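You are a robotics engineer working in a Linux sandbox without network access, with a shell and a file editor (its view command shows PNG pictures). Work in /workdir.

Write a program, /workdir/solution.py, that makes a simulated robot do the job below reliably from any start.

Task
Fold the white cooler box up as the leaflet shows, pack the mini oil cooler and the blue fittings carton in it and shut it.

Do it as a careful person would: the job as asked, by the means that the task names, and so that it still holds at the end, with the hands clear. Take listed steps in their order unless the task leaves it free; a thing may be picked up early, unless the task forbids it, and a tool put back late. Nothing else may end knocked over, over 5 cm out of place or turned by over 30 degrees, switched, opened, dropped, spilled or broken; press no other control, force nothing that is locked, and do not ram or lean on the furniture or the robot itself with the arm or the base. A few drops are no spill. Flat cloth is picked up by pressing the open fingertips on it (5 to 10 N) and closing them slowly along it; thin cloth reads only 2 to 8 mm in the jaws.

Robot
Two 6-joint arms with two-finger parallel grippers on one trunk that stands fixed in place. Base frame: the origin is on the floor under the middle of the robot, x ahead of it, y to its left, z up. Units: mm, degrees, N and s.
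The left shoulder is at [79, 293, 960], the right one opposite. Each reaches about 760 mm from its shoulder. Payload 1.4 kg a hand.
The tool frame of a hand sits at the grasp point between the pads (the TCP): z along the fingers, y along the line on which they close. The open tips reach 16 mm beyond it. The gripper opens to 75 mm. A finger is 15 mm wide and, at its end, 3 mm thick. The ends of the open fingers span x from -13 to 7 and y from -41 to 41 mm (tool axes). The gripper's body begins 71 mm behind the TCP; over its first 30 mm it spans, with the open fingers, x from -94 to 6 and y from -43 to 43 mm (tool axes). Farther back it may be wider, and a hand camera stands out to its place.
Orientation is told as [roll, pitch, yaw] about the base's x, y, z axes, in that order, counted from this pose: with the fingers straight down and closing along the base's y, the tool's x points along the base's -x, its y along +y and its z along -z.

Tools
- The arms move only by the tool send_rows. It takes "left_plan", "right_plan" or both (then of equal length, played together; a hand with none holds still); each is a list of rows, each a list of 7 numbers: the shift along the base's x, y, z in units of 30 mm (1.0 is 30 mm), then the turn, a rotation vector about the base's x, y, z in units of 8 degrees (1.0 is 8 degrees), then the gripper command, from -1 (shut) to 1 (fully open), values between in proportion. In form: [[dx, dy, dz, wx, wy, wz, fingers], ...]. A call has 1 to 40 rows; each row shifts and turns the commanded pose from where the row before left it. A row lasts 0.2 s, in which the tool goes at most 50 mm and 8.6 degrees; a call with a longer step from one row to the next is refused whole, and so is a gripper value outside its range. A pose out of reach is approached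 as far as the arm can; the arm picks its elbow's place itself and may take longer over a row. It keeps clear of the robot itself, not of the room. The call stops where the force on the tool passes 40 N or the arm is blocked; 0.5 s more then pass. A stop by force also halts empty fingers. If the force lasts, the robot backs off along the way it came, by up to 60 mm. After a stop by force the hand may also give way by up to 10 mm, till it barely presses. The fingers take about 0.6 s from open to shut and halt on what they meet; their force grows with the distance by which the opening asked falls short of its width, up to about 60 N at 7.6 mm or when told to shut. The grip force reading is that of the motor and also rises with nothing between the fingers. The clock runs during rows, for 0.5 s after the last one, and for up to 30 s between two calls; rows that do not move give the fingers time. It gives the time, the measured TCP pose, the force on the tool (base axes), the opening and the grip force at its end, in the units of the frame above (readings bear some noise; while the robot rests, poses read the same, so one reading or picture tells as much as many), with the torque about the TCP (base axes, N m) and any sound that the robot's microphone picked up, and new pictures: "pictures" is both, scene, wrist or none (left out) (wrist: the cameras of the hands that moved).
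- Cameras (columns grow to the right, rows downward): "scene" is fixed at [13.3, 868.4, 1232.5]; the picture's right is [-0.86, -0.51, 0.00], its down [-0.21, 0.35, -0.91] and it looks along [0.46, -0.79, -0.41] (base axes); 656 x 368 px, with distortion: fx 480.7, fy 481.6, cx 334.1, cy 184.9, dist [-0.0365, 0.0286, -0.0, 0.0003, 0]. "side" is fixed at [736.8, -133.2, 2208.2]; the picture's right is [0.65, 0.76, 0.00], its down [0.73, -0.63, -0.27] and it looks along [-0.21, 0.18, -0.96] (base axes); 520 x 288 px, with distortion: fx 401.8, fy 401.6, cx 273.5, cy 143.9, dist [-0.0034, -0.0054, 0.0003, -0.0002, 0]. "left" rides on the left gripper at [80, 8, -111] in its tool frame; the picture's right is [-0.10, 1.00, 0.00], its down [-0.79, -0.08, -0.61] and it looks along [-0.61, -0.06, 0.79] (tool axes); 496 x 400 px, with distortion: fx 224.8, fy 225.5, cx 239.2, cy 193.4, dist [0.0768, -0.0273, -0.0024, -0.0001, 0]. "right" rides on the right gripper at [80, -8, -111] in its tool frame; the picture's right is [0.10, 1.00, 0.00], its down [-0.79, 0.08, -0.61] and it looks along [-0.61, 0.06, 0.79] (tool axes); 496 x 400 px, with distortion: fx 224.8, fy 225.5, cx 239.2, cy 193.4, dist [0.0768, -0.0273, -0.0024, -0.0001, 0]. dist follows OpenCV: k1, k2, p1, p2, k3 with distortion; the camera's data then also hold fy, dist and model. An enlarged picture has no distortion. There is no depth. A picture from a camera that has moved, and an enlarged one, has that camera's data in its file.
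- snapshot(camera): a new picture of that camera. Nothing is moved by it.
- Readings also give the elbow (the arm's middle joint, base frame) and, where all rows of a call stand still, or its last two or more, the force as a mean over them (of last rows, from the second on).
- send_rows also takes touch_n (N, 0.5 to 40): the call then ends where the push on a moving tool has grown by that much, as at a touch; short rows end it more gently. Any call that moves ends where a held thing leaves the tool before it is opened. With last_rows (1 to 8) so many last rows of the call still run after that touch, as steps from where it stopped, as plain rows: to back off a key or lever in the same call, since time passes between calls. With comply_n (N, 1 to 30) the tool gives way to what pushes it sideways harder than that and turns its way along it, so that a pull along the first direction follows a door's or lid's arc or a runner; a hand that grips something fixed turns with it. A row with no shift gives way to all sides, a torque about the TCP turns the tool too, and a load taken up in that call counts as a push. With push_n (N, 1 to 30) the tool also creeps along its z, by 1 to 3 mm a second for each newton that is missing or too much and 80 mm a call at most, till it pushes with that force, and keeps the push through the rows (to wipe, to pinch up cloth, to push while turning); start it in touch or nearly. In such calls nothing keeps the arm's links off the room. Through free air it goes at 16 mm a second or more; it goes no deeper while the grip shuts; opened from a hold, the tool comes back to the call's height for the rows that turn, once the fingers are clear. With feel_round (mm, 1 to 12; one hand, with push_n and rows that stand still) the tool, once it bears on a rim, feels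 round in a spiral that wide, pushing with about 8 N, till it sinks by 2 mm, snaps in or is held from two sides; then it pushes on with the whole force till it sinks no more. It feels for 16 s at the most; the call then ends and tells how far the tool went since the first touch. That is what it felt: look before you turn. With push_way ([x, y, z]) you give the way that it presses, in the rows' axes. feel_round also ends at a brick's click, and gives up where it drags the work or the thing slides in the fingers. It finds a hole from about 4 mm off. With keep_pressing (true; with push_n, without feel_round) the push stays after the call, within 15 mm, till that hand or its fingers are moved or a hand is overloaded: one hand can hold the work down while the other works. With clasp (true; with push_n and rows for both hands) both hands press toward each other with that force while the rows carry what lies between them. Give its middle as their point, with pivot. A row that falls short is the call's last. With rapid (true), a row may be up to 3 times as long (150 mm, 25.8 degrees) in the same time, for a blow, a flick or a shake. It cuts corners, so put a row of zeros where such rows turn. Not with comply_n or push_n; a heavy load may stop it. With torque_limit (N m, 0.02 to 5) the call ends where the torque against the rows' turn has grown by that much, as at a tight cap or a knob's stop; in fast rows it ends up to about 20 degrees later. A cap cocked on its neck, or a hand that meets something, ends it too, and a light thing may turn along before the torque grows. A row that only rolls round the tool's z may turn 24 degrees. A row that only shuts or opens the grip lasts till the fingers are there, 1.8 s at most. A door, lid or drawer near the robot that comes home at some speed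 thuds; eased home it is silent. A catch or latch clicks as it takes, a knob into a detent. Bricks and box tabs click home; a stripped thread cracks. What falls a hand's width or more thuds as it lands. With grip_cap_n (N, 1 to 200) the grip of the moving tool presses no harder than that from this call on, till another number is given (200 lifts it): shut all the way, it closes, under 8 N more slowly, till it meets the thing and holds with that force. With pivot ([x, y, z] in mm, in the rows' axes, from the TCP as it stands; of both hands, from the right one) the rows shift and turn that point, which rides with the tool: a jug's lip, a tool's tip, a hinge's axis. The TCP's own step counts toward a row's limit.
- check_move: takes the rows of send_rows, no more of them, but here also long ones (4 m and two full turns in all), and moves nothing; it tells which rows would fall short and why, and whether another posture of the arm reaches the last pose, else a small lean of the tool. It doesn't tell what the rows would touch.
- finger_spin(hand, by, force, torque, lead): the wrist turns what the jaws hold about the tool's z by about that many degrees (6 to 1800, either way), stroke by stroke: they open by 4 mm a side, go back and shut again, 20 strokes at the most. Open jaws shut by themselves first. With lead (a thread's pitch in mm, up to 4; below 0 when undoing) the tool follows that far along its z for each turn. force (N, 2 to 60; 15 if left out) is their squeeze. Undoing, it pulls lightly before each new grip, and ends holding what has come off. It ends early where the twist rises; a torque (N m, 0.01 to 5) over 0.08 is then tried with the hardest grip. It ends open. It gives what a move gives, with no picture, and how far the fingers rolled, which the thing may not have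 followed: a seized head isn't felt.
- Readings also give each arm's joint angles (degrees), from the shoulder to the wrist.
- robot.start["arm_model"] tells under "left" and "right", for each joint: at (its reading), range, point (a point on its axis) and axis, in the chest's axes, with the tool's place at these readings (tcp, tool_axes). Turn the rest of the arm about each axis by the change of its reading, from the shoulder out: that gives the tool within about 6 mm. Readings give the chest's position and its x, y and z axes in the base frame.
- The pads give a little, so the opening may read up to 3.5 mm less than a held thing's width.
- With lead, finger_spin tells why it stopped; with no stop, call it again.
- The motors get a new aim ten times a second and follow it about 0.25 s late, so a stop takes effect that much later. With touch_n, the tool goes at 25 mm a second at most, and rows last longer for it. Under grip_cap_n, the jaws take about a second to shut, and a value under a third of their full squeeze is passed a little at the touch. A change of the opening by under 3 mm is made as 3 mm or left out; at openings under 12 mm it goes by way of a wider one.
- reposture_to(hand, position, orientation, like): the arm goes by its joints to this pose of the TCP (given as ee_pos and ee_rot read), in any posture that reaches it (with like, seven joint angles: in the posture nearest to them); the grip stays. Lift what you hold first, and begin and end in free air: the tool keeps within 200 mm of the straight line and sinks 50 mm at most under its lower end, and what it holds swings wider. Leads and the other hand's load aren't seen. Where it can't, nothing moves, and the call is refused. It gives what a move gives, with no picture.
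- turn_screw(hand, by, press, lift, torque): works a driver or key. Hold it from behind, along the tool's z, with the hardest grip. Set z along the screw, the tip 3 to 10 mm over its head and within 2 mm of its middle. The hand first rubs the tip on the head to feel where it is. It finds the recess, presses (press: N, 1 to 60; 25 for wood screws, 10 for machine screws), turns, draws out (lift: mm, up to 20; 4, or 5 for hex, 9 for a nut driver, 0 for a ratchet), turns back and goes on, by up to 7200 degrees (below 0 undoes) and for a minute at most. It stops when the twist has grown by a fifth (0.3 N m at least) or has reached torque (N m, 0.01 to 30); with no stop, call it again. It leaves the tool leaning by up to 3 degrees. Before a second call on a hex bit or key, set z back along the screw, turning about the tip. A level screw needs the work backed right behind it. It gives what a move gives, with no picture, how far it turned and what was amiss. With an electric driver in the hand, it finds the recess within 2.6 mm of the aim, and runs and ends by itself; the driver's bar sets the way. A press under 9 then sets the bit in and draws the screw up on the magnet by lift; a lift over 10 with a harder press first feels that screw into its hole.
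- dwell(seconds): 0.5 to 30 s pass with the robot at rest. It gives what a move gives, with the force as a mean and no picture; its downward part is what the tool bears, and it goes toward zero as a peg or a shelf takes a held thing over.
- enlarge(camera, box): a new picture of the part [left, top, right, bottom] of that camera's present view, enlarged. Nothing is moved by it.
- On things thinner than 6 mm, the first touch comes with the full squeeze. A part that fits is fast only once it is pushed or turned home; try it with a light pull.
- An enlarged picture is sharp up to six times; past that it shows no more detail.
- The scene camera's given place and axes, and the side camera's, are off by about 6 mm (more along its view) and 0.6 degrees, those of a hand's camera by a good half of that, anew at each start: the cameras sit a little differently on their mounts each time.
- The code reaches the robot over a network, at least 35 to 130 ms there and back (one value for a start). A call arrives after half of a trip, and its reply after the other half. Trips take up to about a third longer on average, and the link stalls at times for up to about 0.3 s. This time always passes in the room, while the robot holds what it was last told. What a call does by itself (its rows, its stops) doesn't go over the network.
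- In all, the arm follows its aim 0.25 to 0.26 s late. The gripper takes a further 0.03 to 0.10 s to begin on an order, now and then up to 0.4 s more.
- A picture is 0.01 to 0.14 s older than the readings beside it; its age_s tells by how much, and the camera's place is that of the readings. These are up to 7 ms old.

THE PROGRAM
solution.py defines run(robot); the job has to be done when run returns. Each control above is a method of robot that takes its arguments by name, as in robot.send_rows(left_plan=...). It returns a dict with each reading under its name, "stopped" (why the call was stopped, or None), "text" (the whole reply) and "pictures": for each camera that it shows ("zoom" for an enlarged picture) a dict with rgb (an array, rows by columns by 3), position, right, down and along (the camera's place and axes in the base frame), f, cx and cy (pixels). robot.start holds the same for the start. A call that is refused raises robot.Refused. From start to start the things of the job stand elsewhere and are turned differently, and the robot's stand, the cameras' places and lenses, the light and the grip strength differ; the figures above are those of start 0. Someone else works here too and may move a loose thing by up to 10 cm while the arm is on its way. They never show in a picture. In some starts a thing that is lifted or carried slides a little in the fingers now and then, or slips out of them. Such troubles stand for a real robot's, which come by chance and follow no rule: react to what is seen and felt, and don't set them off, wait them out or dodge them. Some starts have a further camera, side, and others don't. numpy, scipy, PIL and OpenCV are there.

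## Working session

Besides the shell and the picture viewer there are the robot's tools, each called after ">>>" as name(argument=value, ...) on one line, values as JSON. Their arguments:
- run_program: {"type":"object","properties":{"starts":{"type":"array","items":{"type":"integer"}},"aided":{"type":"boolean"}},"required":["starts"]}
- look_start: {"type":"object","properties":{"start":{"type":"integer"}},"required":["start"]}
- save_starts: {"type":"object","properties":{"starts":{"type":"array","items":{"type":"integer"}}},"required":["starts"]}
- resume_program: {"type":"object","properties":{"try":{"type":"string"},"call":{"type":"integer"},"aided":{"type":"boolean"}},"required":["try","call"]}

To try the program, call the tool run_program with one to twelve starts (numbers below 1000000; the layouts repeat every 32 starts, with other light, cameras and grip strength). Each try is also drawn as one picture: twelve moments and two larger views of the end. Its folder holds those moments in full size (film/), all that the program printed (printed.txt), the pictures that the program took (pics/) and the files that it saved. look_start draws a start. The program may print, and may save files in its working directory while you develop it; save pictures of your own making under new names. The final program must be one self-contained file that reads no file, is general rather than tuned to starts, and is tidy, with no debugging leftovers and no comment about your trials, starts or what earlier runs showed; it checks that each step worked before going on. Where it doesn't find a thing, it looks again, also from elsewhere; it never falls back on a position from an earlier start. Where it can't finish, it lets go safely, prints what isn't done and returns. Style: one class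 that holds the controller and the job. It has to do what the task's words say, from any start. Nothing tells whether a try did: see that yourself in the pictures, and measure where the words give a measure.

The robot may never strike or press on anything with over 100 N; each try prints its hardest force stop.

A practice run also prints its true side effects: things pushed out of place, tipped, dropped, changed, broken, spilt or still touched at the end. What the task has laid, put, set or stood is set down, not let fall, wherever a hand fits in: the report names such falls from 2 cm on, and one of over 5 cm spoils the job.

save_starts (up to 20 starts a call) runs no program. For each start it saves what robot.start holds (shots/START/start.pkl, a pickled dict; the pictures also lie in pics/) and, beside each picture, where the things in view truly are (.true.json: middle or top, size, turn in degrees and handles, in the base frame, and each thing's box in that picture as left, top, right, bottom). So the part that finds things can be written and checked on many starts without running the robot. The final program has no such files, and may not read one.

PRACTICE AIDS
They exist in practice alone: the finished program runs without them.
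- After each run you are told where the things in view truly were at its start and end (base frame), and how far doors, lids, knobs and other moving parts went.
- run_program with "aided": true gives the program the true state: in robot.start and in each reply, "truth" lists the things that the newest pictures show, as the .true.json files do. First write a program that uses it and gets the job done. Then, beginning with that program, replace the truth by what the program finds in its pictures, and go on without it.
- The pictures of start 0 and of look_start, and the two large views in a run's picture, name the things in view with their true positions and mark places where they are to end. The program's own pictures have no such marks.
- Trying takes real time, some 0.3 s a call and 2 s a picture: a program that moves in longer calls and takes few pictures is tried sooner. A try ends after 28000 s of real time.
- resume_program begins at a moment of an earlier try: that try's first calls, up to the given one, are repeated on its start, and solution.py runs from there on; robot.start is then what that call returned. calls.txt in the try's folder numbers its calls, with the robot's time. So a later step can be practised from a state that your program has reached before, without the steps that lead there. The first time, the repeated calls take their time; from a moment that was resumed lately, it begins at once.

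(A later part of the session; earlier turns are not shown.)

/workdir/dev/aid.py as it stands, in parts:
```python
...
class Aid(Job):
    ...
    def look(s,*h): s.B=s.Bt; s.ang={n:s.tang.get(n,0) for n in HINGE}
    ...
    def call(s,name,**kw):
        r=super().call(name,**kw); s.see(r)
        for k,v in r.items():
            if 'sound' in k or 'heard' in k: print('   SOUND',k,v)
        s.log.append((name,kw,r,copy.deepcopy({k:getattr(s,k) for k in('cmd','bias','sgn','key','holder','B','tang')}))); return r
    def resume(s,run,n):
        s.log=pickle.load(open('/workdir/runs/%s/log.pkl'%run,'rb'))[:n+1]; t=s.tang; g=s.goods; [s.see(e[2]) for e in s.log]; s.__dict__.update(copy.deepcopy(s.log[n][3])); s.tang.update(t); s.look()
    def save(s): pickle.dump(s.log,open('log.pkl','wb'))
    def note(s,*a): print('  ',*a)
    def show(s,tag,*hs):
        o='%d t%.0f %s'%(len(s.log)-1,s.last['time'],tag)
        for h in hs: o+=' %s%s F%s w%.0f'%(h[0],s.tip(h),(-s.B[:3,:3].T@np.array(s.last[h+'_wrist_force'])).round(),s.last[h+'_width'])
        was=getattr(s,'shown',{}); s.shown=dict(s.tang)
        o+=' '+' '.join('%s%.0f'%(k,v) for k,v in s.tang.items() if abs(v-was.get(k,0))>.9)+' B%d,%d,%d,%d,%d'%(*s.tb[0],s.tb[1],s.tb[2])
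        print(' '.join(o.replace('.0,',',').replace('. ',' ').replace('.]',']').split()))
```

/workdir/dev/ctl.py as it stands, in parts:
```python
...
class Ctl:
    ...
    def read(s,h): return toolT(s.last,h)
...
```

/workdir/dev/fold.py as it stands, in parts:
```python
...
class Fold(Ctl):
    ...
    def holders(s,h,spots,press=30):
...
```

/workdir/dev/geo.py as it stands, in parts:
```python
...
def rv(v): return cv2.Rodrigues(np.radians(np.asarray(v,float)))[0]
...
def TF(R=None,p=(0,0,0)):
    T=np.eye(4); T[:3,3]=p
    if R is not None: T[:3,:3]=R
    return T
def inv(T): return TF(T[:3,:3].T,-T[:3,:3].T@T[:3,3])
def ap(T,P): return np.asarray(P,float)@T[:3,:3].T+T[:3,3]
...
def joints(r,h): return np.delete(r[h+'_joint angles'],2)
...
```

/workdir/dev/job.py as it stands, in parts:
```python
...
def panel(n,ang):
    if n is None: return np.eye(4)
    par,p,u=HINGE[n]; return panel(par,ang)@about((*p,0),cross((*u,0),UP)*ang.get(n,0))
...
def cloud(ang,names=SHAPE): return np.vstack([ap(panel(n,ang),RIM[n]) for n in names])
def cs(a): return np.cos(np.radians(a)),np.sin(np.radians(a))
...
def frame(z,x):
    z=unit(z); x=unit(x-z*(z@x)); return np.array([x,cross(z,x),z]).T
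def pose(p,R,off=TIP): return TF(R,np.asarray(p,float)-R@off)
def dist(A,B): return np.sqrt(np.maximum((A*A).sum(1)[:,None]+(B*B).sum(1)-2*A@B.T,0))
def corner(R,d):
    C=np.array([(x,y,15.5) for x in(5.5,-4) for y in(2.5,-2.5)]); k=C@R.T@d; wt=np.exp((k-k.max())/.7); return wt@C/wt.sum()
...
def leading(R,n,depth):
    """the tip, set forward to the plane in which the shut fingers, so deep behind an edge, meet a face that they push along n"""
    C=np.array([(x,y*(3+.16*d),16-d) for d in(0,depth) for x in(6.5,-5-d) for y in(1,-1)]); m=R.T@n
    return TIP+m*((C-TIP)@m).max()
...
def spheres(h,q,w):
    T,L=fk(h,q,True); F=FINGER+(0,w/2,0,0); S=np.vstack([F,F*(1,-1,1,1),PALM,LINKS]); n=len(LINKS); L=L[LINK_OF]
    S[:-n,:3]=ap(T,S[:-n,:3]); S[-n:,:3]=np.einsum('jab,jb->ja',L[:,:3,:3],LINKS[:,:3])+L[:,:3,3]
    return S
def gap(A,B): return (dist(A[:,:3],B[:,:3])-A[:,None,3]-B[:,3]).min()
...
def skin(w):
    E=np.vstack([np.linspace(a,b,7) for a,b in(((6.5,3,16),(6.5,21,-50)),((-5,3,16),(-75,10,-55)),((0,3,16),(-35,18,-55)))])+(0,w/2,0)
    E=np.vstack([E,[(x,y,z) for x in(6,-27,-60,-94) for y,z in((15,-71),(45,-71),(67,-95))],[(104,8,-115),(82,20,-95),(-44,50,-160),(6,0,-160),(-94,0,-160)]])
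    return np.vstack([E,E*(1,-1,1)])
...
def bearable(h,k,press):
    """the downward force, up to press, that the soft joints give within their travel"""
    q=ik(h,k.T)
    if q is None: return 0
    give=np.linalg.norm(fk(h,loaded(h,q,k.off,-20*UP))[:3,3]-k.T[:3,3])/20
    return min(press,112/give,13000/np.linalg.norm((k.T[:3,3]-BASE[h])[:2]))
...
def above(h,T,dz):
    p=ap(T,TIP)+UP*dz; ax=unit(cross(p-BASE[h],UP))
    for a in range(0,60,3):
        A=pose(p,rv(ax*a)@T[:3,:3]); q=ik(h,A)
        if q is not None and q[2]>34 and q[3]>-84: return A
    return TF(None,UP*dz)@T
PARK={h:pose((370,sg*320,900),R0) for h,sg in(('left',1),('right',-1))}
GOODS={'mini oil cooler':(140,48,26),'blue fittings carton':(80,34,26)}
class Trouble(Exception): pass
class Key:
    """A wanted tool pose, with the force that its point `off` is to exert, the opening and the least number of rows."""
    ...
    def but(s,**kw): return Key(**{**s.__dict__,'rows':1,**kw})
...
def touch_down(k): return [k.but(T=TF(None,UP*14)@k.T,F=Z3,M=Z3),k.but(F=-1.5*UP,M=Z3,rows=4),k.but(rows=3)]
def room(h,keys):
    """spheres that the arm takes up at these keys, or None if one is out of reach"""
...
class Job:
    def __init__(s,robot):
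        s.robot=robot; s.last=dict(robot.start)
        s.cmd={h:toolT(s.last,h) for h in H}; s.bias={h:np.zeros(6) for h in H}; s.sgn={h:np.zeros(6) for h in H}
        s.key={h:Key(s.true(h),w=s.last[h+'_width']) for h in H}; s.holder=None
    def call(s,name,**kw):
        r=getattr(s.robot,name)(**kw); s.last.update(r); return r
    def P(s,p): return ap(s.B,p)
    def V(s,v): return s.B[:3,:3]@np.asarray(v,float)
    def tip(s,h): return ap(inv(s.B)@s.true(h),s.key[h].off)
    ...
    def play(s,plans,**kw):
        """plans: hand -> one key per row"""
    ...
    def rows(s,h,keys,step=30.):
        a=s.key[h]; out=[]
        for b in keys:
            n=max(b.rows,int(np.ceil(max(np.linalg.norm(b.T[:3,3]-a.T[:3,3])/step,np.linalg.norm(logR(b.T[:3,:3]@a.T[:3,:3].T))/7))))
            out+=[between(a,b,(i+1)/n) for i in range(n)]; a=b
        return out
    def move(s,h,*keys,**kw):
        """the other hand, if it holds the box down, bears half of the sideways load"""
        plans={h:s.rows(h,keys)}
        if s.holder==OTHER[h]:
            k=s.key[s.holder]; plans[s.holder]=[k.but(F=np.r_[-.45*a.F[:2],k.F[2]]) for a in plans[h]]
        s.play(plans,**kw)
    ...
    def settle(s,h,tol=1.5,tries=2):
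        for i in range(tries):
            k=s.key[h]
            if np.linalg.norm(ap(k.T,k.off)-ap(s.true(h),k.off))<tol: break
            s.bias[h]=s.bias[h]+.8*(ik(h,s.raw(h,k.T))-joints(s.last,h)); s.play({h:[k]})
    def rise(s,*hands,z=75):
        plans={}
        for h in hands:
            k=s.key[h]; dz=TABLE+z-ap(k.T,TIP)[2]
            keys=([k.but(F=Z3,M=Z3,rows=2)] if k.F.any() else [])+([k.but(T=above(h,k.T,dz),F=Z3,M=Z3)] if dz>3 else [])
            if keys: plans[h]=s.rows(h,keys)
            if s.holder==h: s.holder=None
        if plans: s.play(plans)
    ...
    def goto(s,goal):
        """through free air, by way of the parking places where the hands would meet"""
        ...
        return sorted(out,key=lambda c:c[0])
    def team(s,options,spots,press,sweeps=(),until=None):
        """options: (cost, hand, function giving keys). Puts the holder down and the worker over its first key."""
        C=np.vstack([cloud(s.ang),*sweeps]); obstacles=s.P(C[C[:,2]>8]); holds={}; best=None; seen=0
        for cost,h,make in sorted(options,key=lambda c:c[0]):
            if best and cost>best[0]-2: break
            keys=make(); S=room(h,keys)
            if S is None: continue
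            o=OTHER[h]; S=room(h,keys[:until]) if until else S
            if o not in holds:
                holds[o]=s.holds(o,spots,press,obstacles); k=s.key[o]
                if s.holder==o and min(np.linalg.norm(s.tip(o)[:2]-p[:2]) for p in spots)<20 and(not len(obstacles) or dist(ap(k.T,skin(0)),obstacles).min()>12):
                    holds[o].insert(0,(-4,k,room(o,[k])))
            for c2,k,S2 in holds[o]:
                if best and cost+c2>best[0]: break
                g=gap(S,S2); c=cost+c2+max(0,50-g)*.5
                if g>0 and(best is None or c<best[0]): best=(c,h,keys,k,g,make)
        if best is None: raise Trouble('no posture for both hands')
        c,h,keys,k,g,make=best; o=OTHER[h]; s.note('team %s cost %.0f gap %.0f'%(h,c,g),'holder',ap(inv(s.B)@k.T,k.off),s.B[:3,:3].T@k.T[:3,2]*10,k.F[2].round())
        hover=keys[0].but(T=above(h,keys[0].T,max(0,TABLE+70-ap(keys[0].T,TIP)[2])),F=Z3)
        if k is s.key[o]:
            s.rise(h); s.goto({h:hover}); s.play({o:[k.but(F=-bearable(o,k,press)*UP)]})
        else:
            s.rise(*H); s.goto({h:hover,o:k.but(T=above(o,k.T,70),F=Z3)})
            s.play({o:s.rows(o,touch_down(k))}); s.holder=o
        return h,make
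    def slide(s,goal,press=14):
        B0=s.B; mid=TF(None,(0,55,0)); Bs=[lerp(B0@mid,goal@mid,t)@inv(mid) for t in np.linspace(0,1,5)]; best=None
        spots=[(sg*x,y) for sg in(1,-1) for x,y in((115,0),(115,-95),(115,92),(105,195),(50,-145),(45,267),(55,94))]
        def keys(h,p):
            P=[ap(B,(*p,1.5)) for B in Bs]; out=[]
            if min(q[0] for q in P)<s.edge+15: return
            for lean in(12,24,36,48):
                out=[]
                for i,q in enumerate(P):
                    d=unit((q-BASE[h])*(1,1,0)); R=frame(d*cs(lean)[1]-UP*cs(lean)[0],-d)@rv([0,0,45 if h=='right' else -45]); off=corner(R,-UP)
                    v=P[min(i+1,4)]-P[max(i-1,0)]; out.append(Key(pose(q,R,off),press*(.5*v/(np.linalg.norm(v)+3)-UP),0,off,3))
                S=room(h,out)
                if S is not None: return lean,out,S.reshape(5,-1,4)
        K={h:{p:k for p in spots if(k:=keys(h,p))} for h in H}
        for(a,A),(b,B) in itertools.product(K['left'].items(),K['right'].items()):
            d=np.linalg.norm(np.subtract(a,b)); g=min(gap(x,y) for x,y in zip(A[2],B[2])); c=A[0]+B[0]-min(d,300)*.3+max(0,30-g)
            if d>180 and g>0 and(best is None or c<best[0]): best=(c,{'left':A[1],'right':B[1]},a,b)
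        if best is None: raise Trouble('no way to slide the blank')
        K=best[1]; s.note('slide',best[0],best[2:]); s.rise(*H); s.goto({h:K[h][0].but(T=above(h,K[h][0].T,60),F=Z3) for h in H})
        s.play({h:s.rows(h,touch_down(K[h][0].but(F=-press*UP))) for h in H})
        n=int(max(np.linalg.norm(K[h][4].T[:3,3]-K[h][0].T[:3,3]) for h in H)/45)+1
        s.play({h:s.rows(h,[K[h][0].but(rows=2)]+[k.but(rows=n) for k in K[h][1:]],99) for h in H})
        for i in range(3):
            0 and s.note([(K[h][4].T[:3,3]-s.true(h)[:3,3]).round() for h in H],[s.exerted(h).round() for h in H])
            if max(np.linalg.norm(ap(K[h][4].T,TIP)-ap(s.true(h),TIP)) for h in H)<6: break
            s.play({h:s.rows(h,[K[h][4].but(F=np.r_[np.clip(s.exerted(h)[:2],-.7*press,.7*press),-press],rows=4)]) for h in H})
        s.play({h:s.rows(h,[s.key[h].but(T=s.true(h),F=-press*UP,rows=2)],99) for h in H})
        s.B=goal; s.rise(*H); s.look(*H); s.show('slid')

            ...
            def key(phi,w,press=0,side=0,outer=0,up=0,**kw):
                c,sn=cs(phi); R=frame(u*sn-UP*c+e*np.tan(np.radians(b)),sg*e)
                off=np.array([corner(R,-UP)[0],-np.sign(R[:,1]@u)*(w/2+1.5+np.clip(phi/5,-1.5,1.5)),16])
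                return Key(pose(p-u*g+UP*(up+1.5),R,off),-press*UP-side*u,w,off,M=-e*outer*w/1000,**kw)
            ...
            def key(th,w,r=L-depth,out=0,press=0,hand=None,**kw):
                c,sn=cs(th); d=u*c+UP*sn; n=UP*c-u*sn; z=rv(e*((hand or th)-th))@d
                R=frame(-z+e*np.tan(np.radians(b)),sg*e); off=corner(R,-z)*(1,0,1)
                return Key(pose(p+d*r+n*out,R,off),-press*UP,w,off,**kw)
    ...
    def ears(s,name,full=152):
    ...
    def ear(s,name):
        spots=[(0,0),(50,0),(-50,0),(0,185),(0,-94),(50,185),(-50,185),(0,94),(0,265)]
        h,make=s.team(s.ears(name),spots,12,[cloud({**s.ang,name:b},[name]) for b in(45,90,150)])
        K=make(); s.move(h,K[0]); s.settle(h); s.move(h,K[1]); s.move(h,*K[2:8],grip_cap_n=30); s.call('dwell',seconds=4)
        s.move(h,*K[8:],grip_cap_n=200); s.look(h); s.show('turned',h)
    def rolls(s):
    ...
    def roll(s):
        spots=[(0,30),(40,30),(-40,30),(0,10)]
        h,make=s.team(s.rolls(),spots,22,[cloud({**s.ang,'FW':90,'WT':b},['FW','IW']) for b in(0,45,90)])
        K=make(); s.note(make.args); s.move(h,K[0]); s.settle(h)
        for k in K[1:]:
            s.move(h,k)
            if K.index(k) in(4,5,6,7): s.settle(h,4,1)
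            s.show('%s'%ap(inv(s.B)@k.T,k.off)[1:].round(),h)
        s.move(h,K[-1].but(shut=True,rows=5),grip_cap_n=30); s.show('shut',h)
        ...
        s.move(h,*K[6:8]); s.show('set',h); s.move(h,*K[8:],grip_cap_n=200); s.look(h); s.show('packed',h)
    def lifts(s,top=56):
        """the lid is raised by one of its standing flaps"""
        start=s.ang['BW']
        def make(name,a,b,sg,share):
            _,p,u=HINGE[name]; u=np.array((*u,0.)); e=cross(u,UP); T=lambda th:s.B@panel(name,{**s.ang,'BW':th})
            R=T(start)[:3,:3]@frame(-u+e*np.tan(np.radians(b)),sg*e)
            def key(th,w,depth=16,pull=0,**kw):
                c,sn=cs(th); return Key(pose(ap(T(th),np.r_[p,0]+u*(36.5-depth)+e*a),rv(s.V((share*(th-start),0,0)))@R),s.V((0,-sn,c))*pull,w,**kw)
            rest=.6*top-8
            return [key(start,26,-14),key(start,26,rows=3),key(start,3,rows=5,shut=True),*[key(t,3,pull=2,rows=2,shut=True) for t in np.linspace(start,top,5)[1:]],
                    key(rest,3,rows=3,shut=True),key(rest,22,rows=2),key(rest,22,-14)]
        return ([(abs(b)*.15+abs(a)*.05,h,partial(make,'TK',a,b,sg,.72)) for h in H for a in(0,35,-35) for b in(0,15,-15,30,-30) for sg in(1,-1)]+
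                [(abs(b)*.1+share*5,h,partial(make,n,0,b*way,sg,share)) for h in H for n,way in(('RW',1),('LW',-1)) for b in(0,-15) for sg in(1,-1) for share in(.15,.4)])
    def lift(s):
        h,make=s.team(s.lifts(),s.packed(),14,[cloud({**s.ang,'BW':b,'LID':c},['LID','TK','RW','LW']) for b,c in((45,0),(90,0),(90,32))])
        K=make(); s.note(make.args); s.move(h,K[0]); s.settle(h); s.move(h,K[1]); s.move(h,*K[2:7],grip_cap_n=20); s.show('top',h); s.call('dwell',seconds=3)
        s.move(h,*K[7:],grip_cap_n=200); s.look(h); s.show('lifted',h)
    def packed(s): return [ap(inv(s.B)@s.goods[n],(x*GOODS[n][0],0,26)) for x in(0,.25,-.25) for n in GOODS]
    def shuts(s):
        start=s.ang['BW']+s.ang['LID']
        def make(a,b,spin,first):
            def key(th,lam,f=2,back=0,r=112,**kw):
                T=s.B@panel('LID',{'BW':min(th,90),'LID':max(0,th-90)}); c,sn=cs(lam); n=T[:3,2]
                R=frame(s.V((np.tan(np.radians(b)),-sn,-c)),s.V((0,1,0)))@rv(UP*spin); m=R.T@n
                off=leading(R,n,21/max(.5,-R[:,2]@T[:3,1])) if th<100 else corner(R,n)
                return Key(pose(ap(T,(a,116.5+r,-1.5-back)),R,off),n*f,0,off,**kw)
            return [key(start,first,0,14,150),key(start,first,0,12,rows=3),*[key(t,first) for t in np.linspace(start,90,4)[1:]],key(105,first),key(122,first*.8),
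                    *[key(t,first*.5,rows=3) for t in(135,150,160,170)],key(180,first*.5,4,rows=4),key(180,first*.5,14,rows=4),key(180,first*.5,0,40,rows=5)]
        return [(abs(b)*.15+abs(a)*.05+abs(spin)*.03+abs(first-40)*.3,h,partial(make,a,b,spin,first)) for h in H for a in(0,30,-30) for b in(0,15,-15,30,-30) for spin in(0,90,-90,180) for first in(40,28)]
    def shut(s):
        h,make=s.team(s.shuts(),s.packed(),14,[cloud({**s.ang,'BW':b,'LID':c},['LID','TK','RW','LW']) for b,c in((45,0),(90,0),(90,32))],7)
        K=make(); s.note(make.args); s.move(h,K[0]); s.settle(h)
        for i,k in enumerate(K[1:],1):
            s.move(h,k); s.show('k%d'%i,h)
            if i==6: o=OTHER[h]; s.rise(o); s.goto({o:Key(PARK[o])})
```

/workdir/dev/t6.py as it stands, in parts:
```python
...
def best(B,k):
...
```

```bash
cd /workdir; cat > /tmp/q.py <<'EOF'
import sys,pickle; sys.path.insert(0,'/workdir/dev')
from aid import *
L=pickle.load(open('/workdir/runs/056_start10/log.pkl','rb'))
for i in (251,253,254):
    r=L[i][2]; print(i,{k:v for k,v in r.items() if k not in('truth','pictures','text')})
r=L[254][2]
S={h:spheres(h,joints(r,h),0) for h in H}
print(gap(S['left'],S['right'])); print(S['left'].round())
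print(L[254][1])
EOF
python3 /tmp/q.py
```

```text
251 {'stopped': None, 'time': 517.7, 'left_ee_pos': [336.4, 275.4, 816.9], 'left_ee_rot': [40.6, -26.1, -105.2], 'left_wrist_force': [1.5, -0.4, -0.6], 'left_moment': [-0.03, 0.03, 0.01], 'left_width': 0.0, 'left_grip_force': 39.4, 'left_joint angles': [-6.2, -4.5, 0.0, 165.9, -16.8, 56.8, -90.7], 'left_elbow': [59.0, 300.0, 1223.0], 'right_ee_pos': [366.5, 8.6, 782.6], 'right_ee_rot': [31.8, 1.6, 16.9], 'right_wrist_force': [0.3, 0.1, 14.1], 'right_moment': [0.05, 0.0, -0.06], 'right_width': 0.0, 'right_grip_force': 34.2, 'right_joint angles': [32.2, 50.2, 0.0, 85.4, 36.5, 59.0, 18.0], 'right_elbow': [248.1, -181.1, 1128.9], "left joints allow a turn about the tool's z of": [20.0, -230.0], 'chest position': [-0.2, 0.0, 960.2], 'chest axes': [[1.0, 0.0, 0.0002], [0.0, 1.0, 0.0], [-0.0002, 0.0, 1.0]]}
253 {'stopped': None, 'time': 519.4, 'left_ee_pos': [329.8, 273.5, 758.8], 'left_ee_rot': [39.8, -26.5, -105.0], 'left_wrist_force': [0.1, 0.8, 1.6], 'left_moment': [0.02, 0.02, -0.04], 'left_width': 0.0, 'left_grip_force': 39.3, 'left_joint angles': [-6.0, 21.6, 0.0, 169.1, -45.4, 56.7, -90.6], 'left_elbow': [177.1, 311.8, 1204.9], 'right_ee_pos': [366.6, 8.6, 782.6], 'right_ee_rot': [31.8, 1.6, 16.9], 'right_wrist_force': [-1.5, 1.1, 13.8], 'right_moment': [0.09, 0.01, -0.01], 'right_width': 0.0, 'right_grip_force': 34.7, 'right_joint angles': [32.2, 50.2, 0.0, 85.4, 36.5, 59.0, 18.0], 'right_elbow': [248.1, -181.1, 1128.9], "left joints allow a turn about the tool's z of": [20.0, -230.0], "right joints allow a turn about the tool's z of": [100.0, -140.0], 'chest position': [-0.2, 0.0, 960.2], 'chest axes': [[1.0, 0.0, 0.0002], [0.0, 1.0, 0.0], [-0.0002, 0.0, 1.0]]}
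254 {'stopped': 'stopped in row 3 (left hand): the force on the tool passed its limit at 40 N (the readings are from after the stop); the commanded pose is now the measured one', 'time': 520.7, 'left_ee_pos': [333.2, 259.7, 752.0], 'left_ee_rot': [39.8, -24.6, -103.4], 'left_wrist_force': [0.8, 1.0, 0.3], 'left_moment': [0.0, -0.06, 0.04], 'left_width': 0.0, 'left_grip_force': 0.1, 'left_joint angles': [0.9, 26.4, 0.0, 169.8, -54.7, 63.2, -83.9], 'left_elbow': [197.1, 297.8, 1196.1], 'right_ee_pos': [364.0, 11.6, 787.3], 'right_ee_rot': [33.4, 2.4, 16.7], 'right_wrist_force': [1.0, 0.0, -0.6], 'right_moment': [0.02, 0.02, -0.01], 'right_width': 0.0, 'right_grip_force': 33.9, 'right_joint angles': [32.2, 50.1, 0.0, 85.3, 36.9, 57.3, 18.5], 'right_elbow': [248.1, -181.1, 1128.9], "left joints allow a turn about the tool's z of": [30.0, -220.0], "right joints allow a turn about the tool's z of": [100.0, -140.0], 'chest position': [-0.0, 0.0, 960.2], 'chest axes': [[1.0, 0.0, 0.0], [0.0, 1.0, 0.0], [0.0, 0.0, 1.0]], 'stops so far': '1, the hardest at 40 N', 'stopped in row 3 (left hand)': 'the force on the tool passed its limit at 40 N (the readings are from after the stop); the commanded pose is now the measured one'}
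207.14343597851393
[[ 338.  258.  750.    9.]
 [ 325.  260.  772.   16.]
 [ 312.  262.  798.   23.]
 [ 334.  257.  747.    9.]
 [ 317.  259.  766.   16.]
 [ 296.  260.  787.   23.]
 [ 301.  287.  830.   27.]
 [ 266.  284.  805.   27.]
 [ 290.  239.  853.   27.]
 [ 254.  235.  828.   27.]
 [ 299.  272.  867.   27.]
 [ 234.  266.  820.   27.]
 [ 250.  283.  865.   38.]
 [ 288.  384.  797.   24.]
 [ 276.  345.  820.   14.]
 [ 233.  297.  887.   43.]
 [ 277.  297.  921.   40.]
 [ 256.  297.  955.   40.]
 [ 187.  298.  944.   50.]
 [ 202.  298.  997.   46.]
 [ 219.  298. 1055.   41.]
 [ 232.  297. 1114.   41.]]
{'left_plan': [[0.020427688932589186, -0.3584885783709202, -0.16081864263816972, 0.07401334352812153, 0.05688099895799602, 0.08064427210336425, -1.0], [0.04440561132863271, -0.3756319170008472, -0.12154303969763305, 0.02282515513512686, -0.007026544099532974, 0.0032693967541007887, -1.0], [0.3209659683966152, -0.4047469777363498, -0.0432536233529125, 0.00795270568190985, -0.14150171915060913, 0.0030764258930498006, -1.0]], 'right_plan': [[0.0, 0.0, 0.0, 0.0, 0.0, 0.0, -1.0], [0.0, 0.0, 0.0, 0.0, 0.0, 0.0, -1.0], [0.0, 0.0, 0.0, 0.0, 0.0, 0.0, -1.0]]}
```

```bash
cd /workdir; python3 - <<'EOF'
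p='/workdir/dev/job.py'; t=open(p).read()
t=t.replace("off=leading(R,n,21/max(.5,-R[:,2]@T[:3,1])) if th<100 else corner(R,n)","off=corner(R,n)")
t=t.replace("return [key(start,first,0,14,150),key(start,first,0,12,rows=3),*[key(t,first) for t in np.linspace(start,90,4)[1:]],","return [key(start,first,0,24,165),key(start,first,0,16,rows=3),*[key(t,first,2,10) for t in np.linspace(start,90,4)[1:]],")
open(p,'w').write(t)
EOF
cat > solution.py <<'EOF'
import sys; sys.path.insert(0,'/workdir/dev')
from aid import *
def run(robot):
    s=Aid(robot); s.resume('056_start10',250)
    try:
        s.rise('left',z=130); s.shut(); s.call('dwell',seconds=3); s.show('end')
    except Trouble as e: print('TROUBLE',e)
    finally: s.save()
EOF
python3 dev/dry.py 10 056_start10 250
```

```text
   team left cost 27 gap 1 holder [-35.1  23.5  27.5] [-0.8  5.2 -8.5] -14.0
   (-30, 30, 0, 40)
dry ok 20 calls, sim 28 s, cpu 3 s
```

>>> resume_program(try="056_start10", call=250, aided=true)

```text
start 10: the program ran to its end; ended at 545 s after 22 calls; force stops 0; side effects: parcel lid is still touched; picture: runs/057_start10/film.png
truly, at the start (base frame, mm): white cooler box middle [433.0, -16.0, 741.0], turned -72.0 degrees; mini oil cooler middle [583.0, -263.0, 753.0], turned 40.0 degrees; white cooler box inside top [435.0, -15.0, 743.0], turned -72.0 degrees; blue fittings carton middle [413.0, -254.0, 753.0], turned 122.0 degrees; folded blue t-shirt middle [482.0, 516.0, 769.0], turned -89.0 degrees; folded blue t-shirt middle [490.0, 507.0, 749.0], turned -91.0 degrees; white cooler box right front ear middle [377.0, -154.0, 741.0], turned to -0.0 degrees (shut 90.0, open 0.0); white cooler box inner wall middle [295.0, -61.0, 741.0], turned to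 0.0 degrees (shut 90.0, open 0.0); white cooler box wall top middle [319.0, -53.0, 741.0], turned to -0.0 degrees (shut 90.0, open 0.0); white cooler box right side middle [469.0, -124.0, 741.0], turned to 0.0 degrees (shut 90.0, open 0.0); white cooler box front wall middle [344.0, -45.0, 741.0], turned to -0.0 degrees (shut 90.0, open 0.0); white cooler box left side middle [397.0, 93.0, 741.0], turned to 0.0 degrees (shut 90.0, open 0.0); white cooler box left back ear middle [486.0, 122.0, 741.0], turned to 0.0 degrees (shut 90.0, open 0.0); white cooler box left front ear middle [306.0, 62.0, 741.0], turned to -0.0 degrees (shut 90.0, open 0.0); white cooler box right back ear middle [558.0, -94.0, 741.0], turned to 0.0 degrees (shut 90.0, open 0.0); white cooler box left lid wing middle [577.0, 142.0, 741.0], turned to 0.0 degrees (shut 90.0, open 0.0)
truly, at the end (base frame, mm): white cooler box middle [436.0, -82.0, 741.0], turned 33.0 degrees; mini oil cooler middle [422.0, -59.0, 756.0], turned 32.0 degrees; white cooler box inside top [435.0, -80.0, 743.0], turned 33.0 degrees; blue fittings carton middle [429.0, -118.0, 756.0], turned -147.0 degrees; white cooler box lid middle [409.0, -40.0, 843.0], turned to 44.5 degrees (shut 90.0, open 0.0); white cooler box left lid wing middle [346.0, -100.0, 837.0], turned to 95.6 degrees (shut 90.0, open 0.0); white cooler box lid flap middle [437.0, -82.0, 895.0], turned to 76.1 degrees (shut 90.0, open 0.0); white cooler box left back ear middle [343.0, -60.0, 764.0], turned to 88.7 degrees (shut 90.0, open 0.0); white cooler box back wall middle [394.0, -17.0, 763.0], turned to 75.4 degrees (shut 90.0, open 0.0); white cooler box left side middle [360.0, -132.0, 764.0], turned to 90.3 degrees (shut 90.0, open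 0.0); white cooler box right lid wing middle [491.0, -5.0, 837.0], turned to 87.5 degrees (shut 90.0, open 0.0); white cooler box right back ear middle [454.0, 12.0, 764.0], turned to 88.6 degrees (shut 90.0, open 0.0); white cooler box wall top middle [474.0, -139.0, 787.0], turned to 79.1 degrees (shut 90.0, open 0.0); white cooler box inner wall middle [472.0, -136.0, 766.0], turned to 99.8 degrees (shut 90.0, open 0.0); white cooler box front wall middle [476.0, -142.0, 764.0], turned to 89.5 degrees (shut 90.0, open 0.0); white cooler box right side middle [513.0, -31.0, 764.0], turned to 89.8 degrees (shut 90.0, open 0.0)
truly, parts that move: white cooler box right front ear turns from 90 (shut) to 0 (open) degrees: -0 at the start, -0 to -0 on the way, -0 at the end; white cooler box inner wall turns from 90 (shut) to 0 (open) degrees: 0 at the start, 0 to 99.8 on the way, 99.8 at the end; white cooler box wall top turns from 90 (shut) to 0 (open) degrees: -0 at the start, -0 to 79.1 on the way, 79.1 at the end; white cooler box right side turns from 90 (shut) to 0 (open) degrees: 0 at the start, 0 to 89.8 on the way, 89.8 at the end; white cooler box front wall turns from 90 (shut) to 0 (open) degrees: -0 at the start, -0 to 89.5 on the way, 89.5 at the end; white cooler box left side turns from 90 (shut) to 0 (open) degrees: 0 at the start, 0 to 90.4 on the way, 90.3 at the end; white cooler box left back ear turns from 90 (shut) to 0 (open) degrees: 0 at the start, 0 to 90.1 on the way, 88.7 at the end; white cooler box left front ear turns from 90 (shut) to 0 (open) degrees: -0 at the start, -0 to -0 on the way, -0 at the end
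   team left cost 27 gap 1 holder [-35.6  23.2  27.5] [-0.8  5.2 -8.5] -14.0
   (-30, 30, 0, 40)
257 t523 k1 l[-22.4 245.8 34.6] F[ 1 -8 -4] w0 LS90 RS90 LF90 RF90 LB88 RB87 FW90 WT79 IW100 LW96 BW17 LID-1 TK99 RW86 B407,-3,741,6,0
258 t524 k2 l[-22.8 195.1 112.7] F[ 1 -4 -1] w0 BW42 LID6 TK94 B407,-4,741,5,0
259 t525 k3 l[-28.6 135.6 156.3] F[-0 -2 2] w0 BW61 LID10 B407,-4,741,5,0
260 t526 k4 l[-32.4 73.4 166.1] F[-0 -2 1] w0 LB89 RB89 BW82 LID11 B408,-4,741,5,0
261 t528 k5 l[-34.6 37.1 161.9] F[ 1 -4 0] w0 LB90 RB90 BW91 LID16 B408,-4,741,5,0
262 t528 k6 l[-27.8 30 145.7] F[ 1 -9 -3] w0 LID21 B408,-4,741,5,0
265 t533 k7 l[-38.5 -9.8 132.2] F[ 1 -3 -0] w0 LID18 TK76 B418,-46,741,20,0
266 t534 k8 l[-37.5 -26.7 110 ] F[ 1 -3 -1] w0 B425,-64,741,26,0
267 t536 k9 l[-36.4 -35.3 92.1] F[ 2 -3 -0] w0 LID21 B431,-73,741,30,0
268 t537 k10 l[-36.8 -39 77.2] F[ 2 -4 -4] w0 LID25 B435,-80,741,32,0
269 t538 k11 l[-32.6 -47.3 62.9] F[ 0 -2 -5] w0 LID50 RW87 B435,-80,741,32,0
270 t540 k12 l[-37.2 -43.4 48.5] F[-1 0 -9] w0 BW89 LID73 B435,-80,741,33,0
271 t541 k13 l[-35.5 -41.6 95.3] F[ 1 -0 1] w0 RB89 BW75 LID44 B436,-82,741,33,0
272 t545 end B436,-82,741,33,0
```

```bash
cd /workdir; python3 - <<'EOF'
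p='/workdir/dev/job.py'; t=open(p).read()
a=t.index("    def team("); b=t.index("    def slide(")
t=t[:a]+'''    def pins(s,spots,press,sweeps,h):
        C=np.vstack([cloud(s.ang),*sweeps]); obstacles=s.P(C[C[:,2]>8]); out=s.holds(h,spots,press,obstacles); k=s.pin
        if s.holder==h and min(np.linalg.norm(s.tip(h)[:2]-p[:2]) for p in spots)<20 and(not len(obstacles) or dist(ap(k.T,skin(0)),obstacles).min()>12):
            out.insert(0,(-4,k.but(F=-bearable(h,k,press)*UP),room(h,[k])))
        return out
    def ramps(s,h):
        """the shut fingers stand on the front wall, their straight edge sloping into the box"""
        out=[(-4,s.pin,room(h,[s.pin]))] if s.holder==h and s.pin.T[2,3]>TABLE+45 else []
        for a,b,lam in itertools.product((0,25,-25),(0,15,-15,28,-28),(25,33)):
            c,sn=cs(lam); R=frame(s.V((np.tan(np.radians(b)),sn,-c)),s.V((0,1,0))); off=corner(R,-UP)
            k=Key(pose(s.P((a,-69,47)),R,off),s.V((0,3,-16)),0,off); S=room(h,[k])
            if S is not None: out.append((abs(a)*.1+abs(b)*.15+(lam-25)*.3,k,S))
        return sorted(out,key=lambda c:c[0])
    def team(s,options,holders,until=None):
        """options: (cost, hand, function giving keys). Puts the holder down and the worker over its first key."""
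        holds={}; best=None
        for cost,h,make in sorted(options,key=lambda c:c[0]):
            if best and cost>best[0]-2: break
            keys=make(); S=room(h,keys)
            if S is None: continue
            o=OTHER[h]; S=room(h,keys[:until]) if until else S
            if o not in holds: holds[o]=holders(o)
            for c2,k,S2 in holds[o]:
                if best and cost+c2>best[0]: break
                g=gap(S,S2); c=cost+c2+max(0,50-g)*.5
                if g>0 and(best is None or c<best[0]): best=(c,h,keys,k,g,make,c2<0)
        if best is None: raise Trouble('no posture for both hands')
        c,h,keys,k,g,make,stay=best; o=OTHER[h]; s.note('team %s cost %.0f gap %.0f'%(h,c,g),'holder',ap(inv(s.B)@k.T,k.off),s.B[:3,:3].T@k.T[:3,2]*10,k.F[2].round())
        z=max(TABLE+70,s.P(cloud(s.ang))[:,2].max()+25); hover=keys[0].but(T=above(h,keys[0].T,max(0,z-ap(keys[0].T,TIP)[2])),F=Z3)
        if stay:
            s.rise(h,z=z-TABLE); s.goto({h:hover}); s.play({o:[k]})
        else:
            s.rise(*H,z=z-TABLE); s.goto({h:hover,o:k.but(T=above(o,k.T,max(30,z-ap(k.T,TIP)[2])),F=Z3)})
            K=touch_down(k); s.play({o:s.rows(o,K[:1])}); s.settle(o); s.play({o:s.rows(o,K[1:])}); s.holder=o
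        s.pin=k
        return h,make
'''+t[b:]
t=t.replace("s.holder=None\n    def call","s.holder=s.pin=None\n    def call")
t=t.replace("k=s.key[s.holder]; plans[s.holder]=[k.but(F=np.r_[-.45*a.F[:2],k.F[2]]) for a in plans[h]]","plans[s.holder]=[s.pin.but(F=s.pin.F-.45*a.F*(1,1,0)) for a in plans[h]]")
t=t.replace("s.team(s.ears(name),spots,12,[cloud({**s.ang,name:b},[name]) for b in(45,90,150)])","s.team(s.ears(name),partial(s.pins,spots,12,[cloud({**s.ang,name:b},[name]) for b in(45,90,150)]))")
t=t.replace("s.team(s.rolls(),spots,22,[cloud({**s.ang,'FW':90,'WT':b},['FW','IW']) for b in(0,45,90)])","s.team(s.rolls(),partial(s.pins,spots,22,[cloud({**s.ang,'FW':90,'WT':b},['FW','IW']) for b in(0,45,90)]))")
a=t.index("    def lift(s):")
t=t[:a]+'''    def lift(s):
        h,make=s.team(s.lifts(),s.ramps)
        K=make(); s.note(make.args); s.move(h,K[0]); s.settle(h); s.move(h,K[1]); s.move(h,*K[2:5],grip_cap_n=20); s.show('half',*H); s.move(h,*K[5:7]); s.show('top',*H); s.call('dwell',seconds=3)
        s.move(h,*K[7:],grip_cap_n=200); s.look(h); s.show('lifted',h)
    def shuts(s):
        start=s.ang['BW']+s.ang['LID']
        def make(a,b,spin,first):
            def key(th,lam,f=2,back=0,r=108,**kw):
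                T=s.B@panel('LID',{'BW':min(th,90),'LID':max(0,th-90)}); c,sn=cs(lam); n=T[:3,2]
                R=frame(s.V((np.tan(np.radians(b)),-sn,-c)),s.V((0,1,0)))@rv(UP*spin); off=corner(R,n)
                return Key(pose(ap(T,(a,116.5+r,-1.5-back)),R,off),n*f,0,off,**kw)
            return [key(start,first,0,20,165),key(start,first,0,12,rows=3),*[key(t,first,2,10) for t in np.linspace(start,90,4)[1:]],key(105,first),key(122,first*.8),
                    *[key(t,first*.5,rows=3) for t in(135,150,160,165,170)],key(180,first*.5,4,rows=4),key(180,first*.5,14,rows=4),key(180,first*.5,0,40,rows=5)]
        return [(abs(b)*.15+abs(a)*.1+10*(spin==0)+abs(first-40)*.3,h,partial(make,a,b,spin,first)) for h in H for a in(0,30,-30) for b in(0,15,-15,30,-30) for spin in(0,90,-90,180) for first in(40,28)]
    def shut(s):
        h,make=s.team(s.shuts(),s.ramps,12)
        K=make(); s.note(make.args); s.move(h,K[0]); s.settle(h)
        for i,k in enumerate(K[1:],1):
            s.move(h,k); s.show('k%d'%i,*H)
            if i==11:
                o=OTHER[h]; k=s.pin.but(F=Z3,rows=2); s.holder=None; s.move(o,k,k.but(T=k.T@TF(None,(-8,0,-50)),rows=3)); s.goto({o:Key(PARK[o])})
'''
open(p,'w').write(t)
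p='/workdir/dev/aid.py'; t=open(p).read()
t=t.replace("('cmd','bias','sgn','key','holder','B','tang')","('cmd','bias','sgn','key','holder','pin','B','tang')")
open(p,'w').write(t)
EOF
cat > solution.py <<'EOF'
import sys; sys.path.insert(0,'/workdir/dev')
from aid import *
def run(robot):
    s=Aid(robot); s.resume('056_start10',240)
    try:
        s.lift(); s.shut(); s.call('dwell',seconds=3); s.show('end')
    except Trouble as e: print('TROUBLE',e)
    finally: s.save()
EOF
ANG="dict(BW=10)" python3 dev/dry.py 10 056_start10 240
```

```text
   team left cost 5 gap 72 holder [ -0. -69.  47.] [-4.7  3.7 -8. ] -16.0
### call 2 right margin 0.4 [20.9 60.  55.6 87.6 68.2 83.9] [436.9 -65.7 837.8]
### call 3 right margin 0.4 [16.9 65.6 55.8 87.6 62.5 99.1] [418.  -70.9 813. ]
   ('LW', 0, 0, 1, 0.15)
   team left cost 12 gap 34 holder [ -0. -69.  47.] [-4.7  3.7 -8. ] -16.0
   (-30, 30, -90, 40)
### call 25 right margin 0.4 [14.5 69.3 44.9 87.6 64.6 95.9] [488.  -85.8 820.6]
### call 26 right margin 0.4 [10.9 62.6 47.1 87.6 68.7 80.7] [ 370.5 -323.4  917.4]
dry ok 30 calls, sim 49 s, cpu 3 s
```

>>> resume_program(try="056_start10", call=240, aided=true)

```text
start 10: the program ran to its end; ended at 527 s after 21 calls; force stops 1, the hardest at 44 N; side effects: none; picture: runs/058_start10/film.png
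truly, at the start (base frame, mm): white cooler box middle [433.0, -16.0, 741.0], turned -72.0 degrees; mini oil cooler middle [583.0, -263.0, 753.0], turned 40.0 degrees; white cooler box inside top [435.0, -15.0, 743.0], turned -72.0 degrees; blue fittings carton middle [413.0, -254.0, 753.0], turned 122.0 degrees; folded blue t-shirt middle [482.0, 516.0, 769.0], turned -89.0 degrees; folded blue t-shirt middle [490.0, 507.0, 749.0], turned -91.0 degrees; white cooler box right front ear middle [377.0, -154.0, 741.0], turned to -0.0 degrees (shut 90.0, open 0.0); white cooler box inner wall middle [295.0, -61.0, 741.0], turned to 0.0 degrees (shut 90.0, open 0.0); white cooler box wall top middle [319.0, -53.0, 741.0], turned to -0.0 degrees (shut 90.0, open 0.0); white cooler box right side middle [469.0, -124.0, 741.0], turned to 0.0 degrees (shut 90.0, open 0.0); white cooler box front wall middle [344.0, -45.0, 741.0], turned to -0.0 degrees (shut 90.0, open 0.0); white cooler box left side middle [397.0, 93.0, 741.0], turned to 0.0 degrees (shut 90.0, open 0.0); white cooler box left back ear middle [486.0, 122.0, 741.0], turned to 0.0 degrees (shut 90.0, open 0.0); white cooler box left front ear middle [306.0, 62.0, 741.0], turned to -0.0 degrees (shut 90.0, open 0.0); white cooler box right back ear middle [558.0, -94.0, 741.0], turned to 0.0 degrees (shut 90.0, open 0.0); white cooler box left lid wing middle [577.0, 142.0, 741.0], turned to 0.0 degrees (shut 90.0, open 0.0)
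truly, at the end (base frame, mm): white cooler box middle [405.0, 2.0, 741.0], turned 8.0 degrees; mini oil cooler middle [401.0, 25.0, 756.0], turned 7.0 degrees; white cooler box inside top [404.0, 4.0, 743.0], turned 8.0 degrees; blue fittings carton middle [383.0, -30.0, 756.0], turned -172.0 degrees; white cooler box wall top middle [414.0, -66.0, 787.0], turned to 85.3 degrees (shut 90.0, open 0.0); white cooler box inner wall middle [413.0, -62.0, 765.0], turned to 93.8 degrees (shut 90.0, open 0.0); white cooler box front wall middle [414.0, -69.0, 764.0], turned to 89.4 degrees (shut 90.0, open 0.0); white cooler box lid flap middle [371.0, 248.0, 760.0], turned to 93.0 degrees (shut 90.0, open 0.0); white cooler box right side middle [495.0, 14.0, 764.0], turned to 89.8 degrees (shut 90.0, open 0.0); white cooler box left lid wing middle [295.0, 175.0, 758.0], turned to 96.2 degrees (shut 90.0, open 0.0); white cooler box lid middle [380.0, 183.0, 742.0], turned to -0.0 degrees (shut 90.0, open 0.0); white cooler box left side middle [314.0, -10.0, 764.0], turned to 90.4 degrees (shut 90.0, open 0.0); white cooler box right back ear middle [461.0, 80.0, 764.0], turned to 86.5 degrees (shut 90.0, open 0.0); white cooler box right lid wing middle [467.0, 198.0, 758.0], turned to 86.1 degrees (shut 90.0, open 0.0); white cooler box left back ear middle [330.0, 62.0, 764.0], turned to 86.9 degrees (shut 90.0, open 0.0); white cooler box back wall middle [392.0, 95.0, 741.0], turned to 0.0 degrees (shut 90.0, open 0.0)
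truly, parts that move: white cooler box right front ear turns from 90 (shut) to 0 (open) degrees: -0 at the start, -0 to -0 on the way, -0 at the end; white cooler box inner wall turns from 90 (shut) to 0 (open) degrees: 0 at the start, 0 to 99.8 on the way, 93.8 at the end; white cooler box wall top turns from 90 (shut) to 0 (open) degrees: -0 at the start, -0 to 85.4 on the way, 85.3 at the end; white cooler box right side turns from 90 (shut) to 0 (open) degrees: 0 at the start, 0 to 89.8 on the way, 89.8 at the end; white cooler box front wall turns from 90 (shut) to 0 (open) degrees: -0 at the start, -0 to 90.6 on the way, 89.4 at the end; white cooler box left side turns from 90 (shut) to 0 (open) degrees: 0 at the start, 0 to 90.4 on the way, 90.4 at the end; white cooler box left back ear turns from 90 (shut) to 0 (open) degrees: 0 at the start, 0 to 86.9 on the way, 86.9 at the end; white cooler box left front ear turns from 90 (shut) to 0 (open) degrees: -0 at the start, -0 to -0 on the way, -0 at the end
   team left cost 3 gap 58 holder [ -0. -69.  47.] [-2.6  4.1 -8.8] -16.0
   ('LW', 0, 0, 1, 0.15)
251 t507 half l[-84.4 182.1 81.6] F[ 1 -3 4] w2 r[ -1.1 -76.5 44.7] F[ 2 6 -16] w0 LS90 RS90 LF90 RF90 LB87 RB87 FW91 WT79 IW100 LW96 BW6 LID-6 TK93 RW86 B405,-1,756,7,12
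252 t508 top l[-84.6 150.3 128.3] F[ 3 -6 0] w3 r[ -1.2 -80.1 43.5] F[ 1 7 -17] w0 WT85 IW94 BW13 LID3 B405,-3,763,8,18
254 t514 lifted l[-74.2 162.3 105.2] F[-1 0 1] w22 BW0 LID0 B405,2,741,8,0
   team left cost 17 gap 46 holder [ 25. -69.  47.] [-2.6  5.3 -8.1] -16.0
   (-30, 30, -90, 40)
TROUBLE stopped in row 4 (left hand): the force on the tool passed its limit at 44 N (the readings are from after the stop); the commanded pose is now the measured one
```

```bash
cd /workdir; python3 - <<'EOF'
p='/workdir/dev/job.py'; t=open(p).read()
t=t.replace("h,make=s.team(s.lifts(),s.ramps)","h,make=s.team(s.lifts(),partial(s.pins,s.packed(),16,[cloud({**s.ang,'BW':70},['LID','TK','RW','LW'])]))")
t=t.replace("def lifts(s,top=56)","def lifts(s,top=68)")
t=t.replace("k=Key(pose(s.P((a,-69,47)),R,off),s.V((0,3,-16)),0,off)","k=Key(pose(s.P((a,-68.5,47)),R,off),s.V((0,4,-15)),0,off)")
a=t.index("    def shuts(s):"); b=t.index("    def shut(s):")
t=t[:a]+'''    def shuts(s):
        start=s.ang['BW']+s.ang['LID']
        def make(a,b,spin,lam):
            c,sn=cs(lam); R=frame(s.V((np.tan(np.radians(b)),-sn,-c)),s.V((0,1,0)))@rv(UP*spin)
            def key(th,f=2,back=0,up=0,**kw):
                T=s.B@panel('LID',{'BW':min(th,90),'LID':max(0,th-90)})
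                if th<90-lam: n=s.V((0,-c,sn)); off=leading(R,n,25)-(0,0,25); p=ap(T,(a,250,0)); f=s.V((0,-f,0))/cs(th)[1]
                else: n=T[:3,2]; off=corner(R,n); p=ap(T,(a,226,-1.5)); f=n*f
                return Key(pose(p-n*back+UP*up,R,off),f,0,off,**kw)
            return [key(start,0,22,20),key(start,0,10,rows=3),*[key(t,1.6,rows=2) for t in np.linspace(start+4,90,4)],key(105,rows=2),key(120,rows=2),
                    *[key(t,rows=3) for t in(135,150,160,165,170)],key(180,4,rows=4),key(180,14,rows=4),key(180,0,40,rows=5)]
        return [(abs(b)*.15+abs(a)*.1+abs(lam-22)*.3,h,partial(make,a,b,spin,lam)) for h in H for a in(0,30,-30) for b in(0,15,-15,30,-30,40) for spin in(90,-90,180) for lam in(22,32)]
'''+t[b:]
t=t.replace("s.team(s.shuts(),s.ramps,12)","s.team(s.shuts(),s.ramps,13)").replace("if i==11:","if i==12:")
open(p,'w').write(t)
EOF
ANG="dict(BW=28)" python3 dev/dry.py 10 056_start10 240
```

```text
Traceback (most recent call last):
  File "/workdir/dev/dry.py", line 40, in <module>
    rb=Dry(int(sys.argv[1])); runpy.run_path('/workdir/solution.py')['run'](rb); print('dry ok',rb.n,'calls, sim %.0f s, cpu %.0f s'%(rb.t,time.time()-t))
                              ~~~~~~~~~~~~~~~~~~~~~~~~~~~~~~~~~~~~~~~~~~~~~^^^^
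  File "/workdir/solution.py", line 6, in run
    s.lift(); s.shut(); s.call('dwell',seconds=3); s.show('end')
    ~~~~~~^^
  File "/workdir/dev/job.py", line 402, in lift
    h,make=s.team(s.lifts(),partial(s.pins,s.packed(),16,[cloud({**s.ang,'BW':70},['LID','TK','RW','LW'])]))
                                           ^^^^^^^^
AttributeError: 'Aid' object has no attribute 'packed'
```

```bash
cd /workdir; python3 - <<'EOF'
p='/workdir/dev/job.py'; t=open(p).read()
t=t.replace("    def shuts(s):","    def packed(s): return [ap(inv(s.B)@s.goods[n],(x*GOODS[n][0],0,26)) for x in(0,.25,-.25) for n in GOODS]\n    def shuts(s):")
open(p,'w').write(t)
EOF
ANG="dict(BW=28)" python3 dev/dry.py 10 056_start10 240
```

```text
   team right cost 39 gap 5 holder [-35.1  23.5  27.5] [ 5.  -1.8 -8.5] -16.0
   ('TK', 35, 15, -1, 0.72)
   team left cost 13 gap 46 holder [-25.  -68.5  47. ] [-0.   5.4 -8.4] -15.0
   (30, 0, -90, 32)
dry ok 37 calls, sim 67 s, cpu 5 s
```

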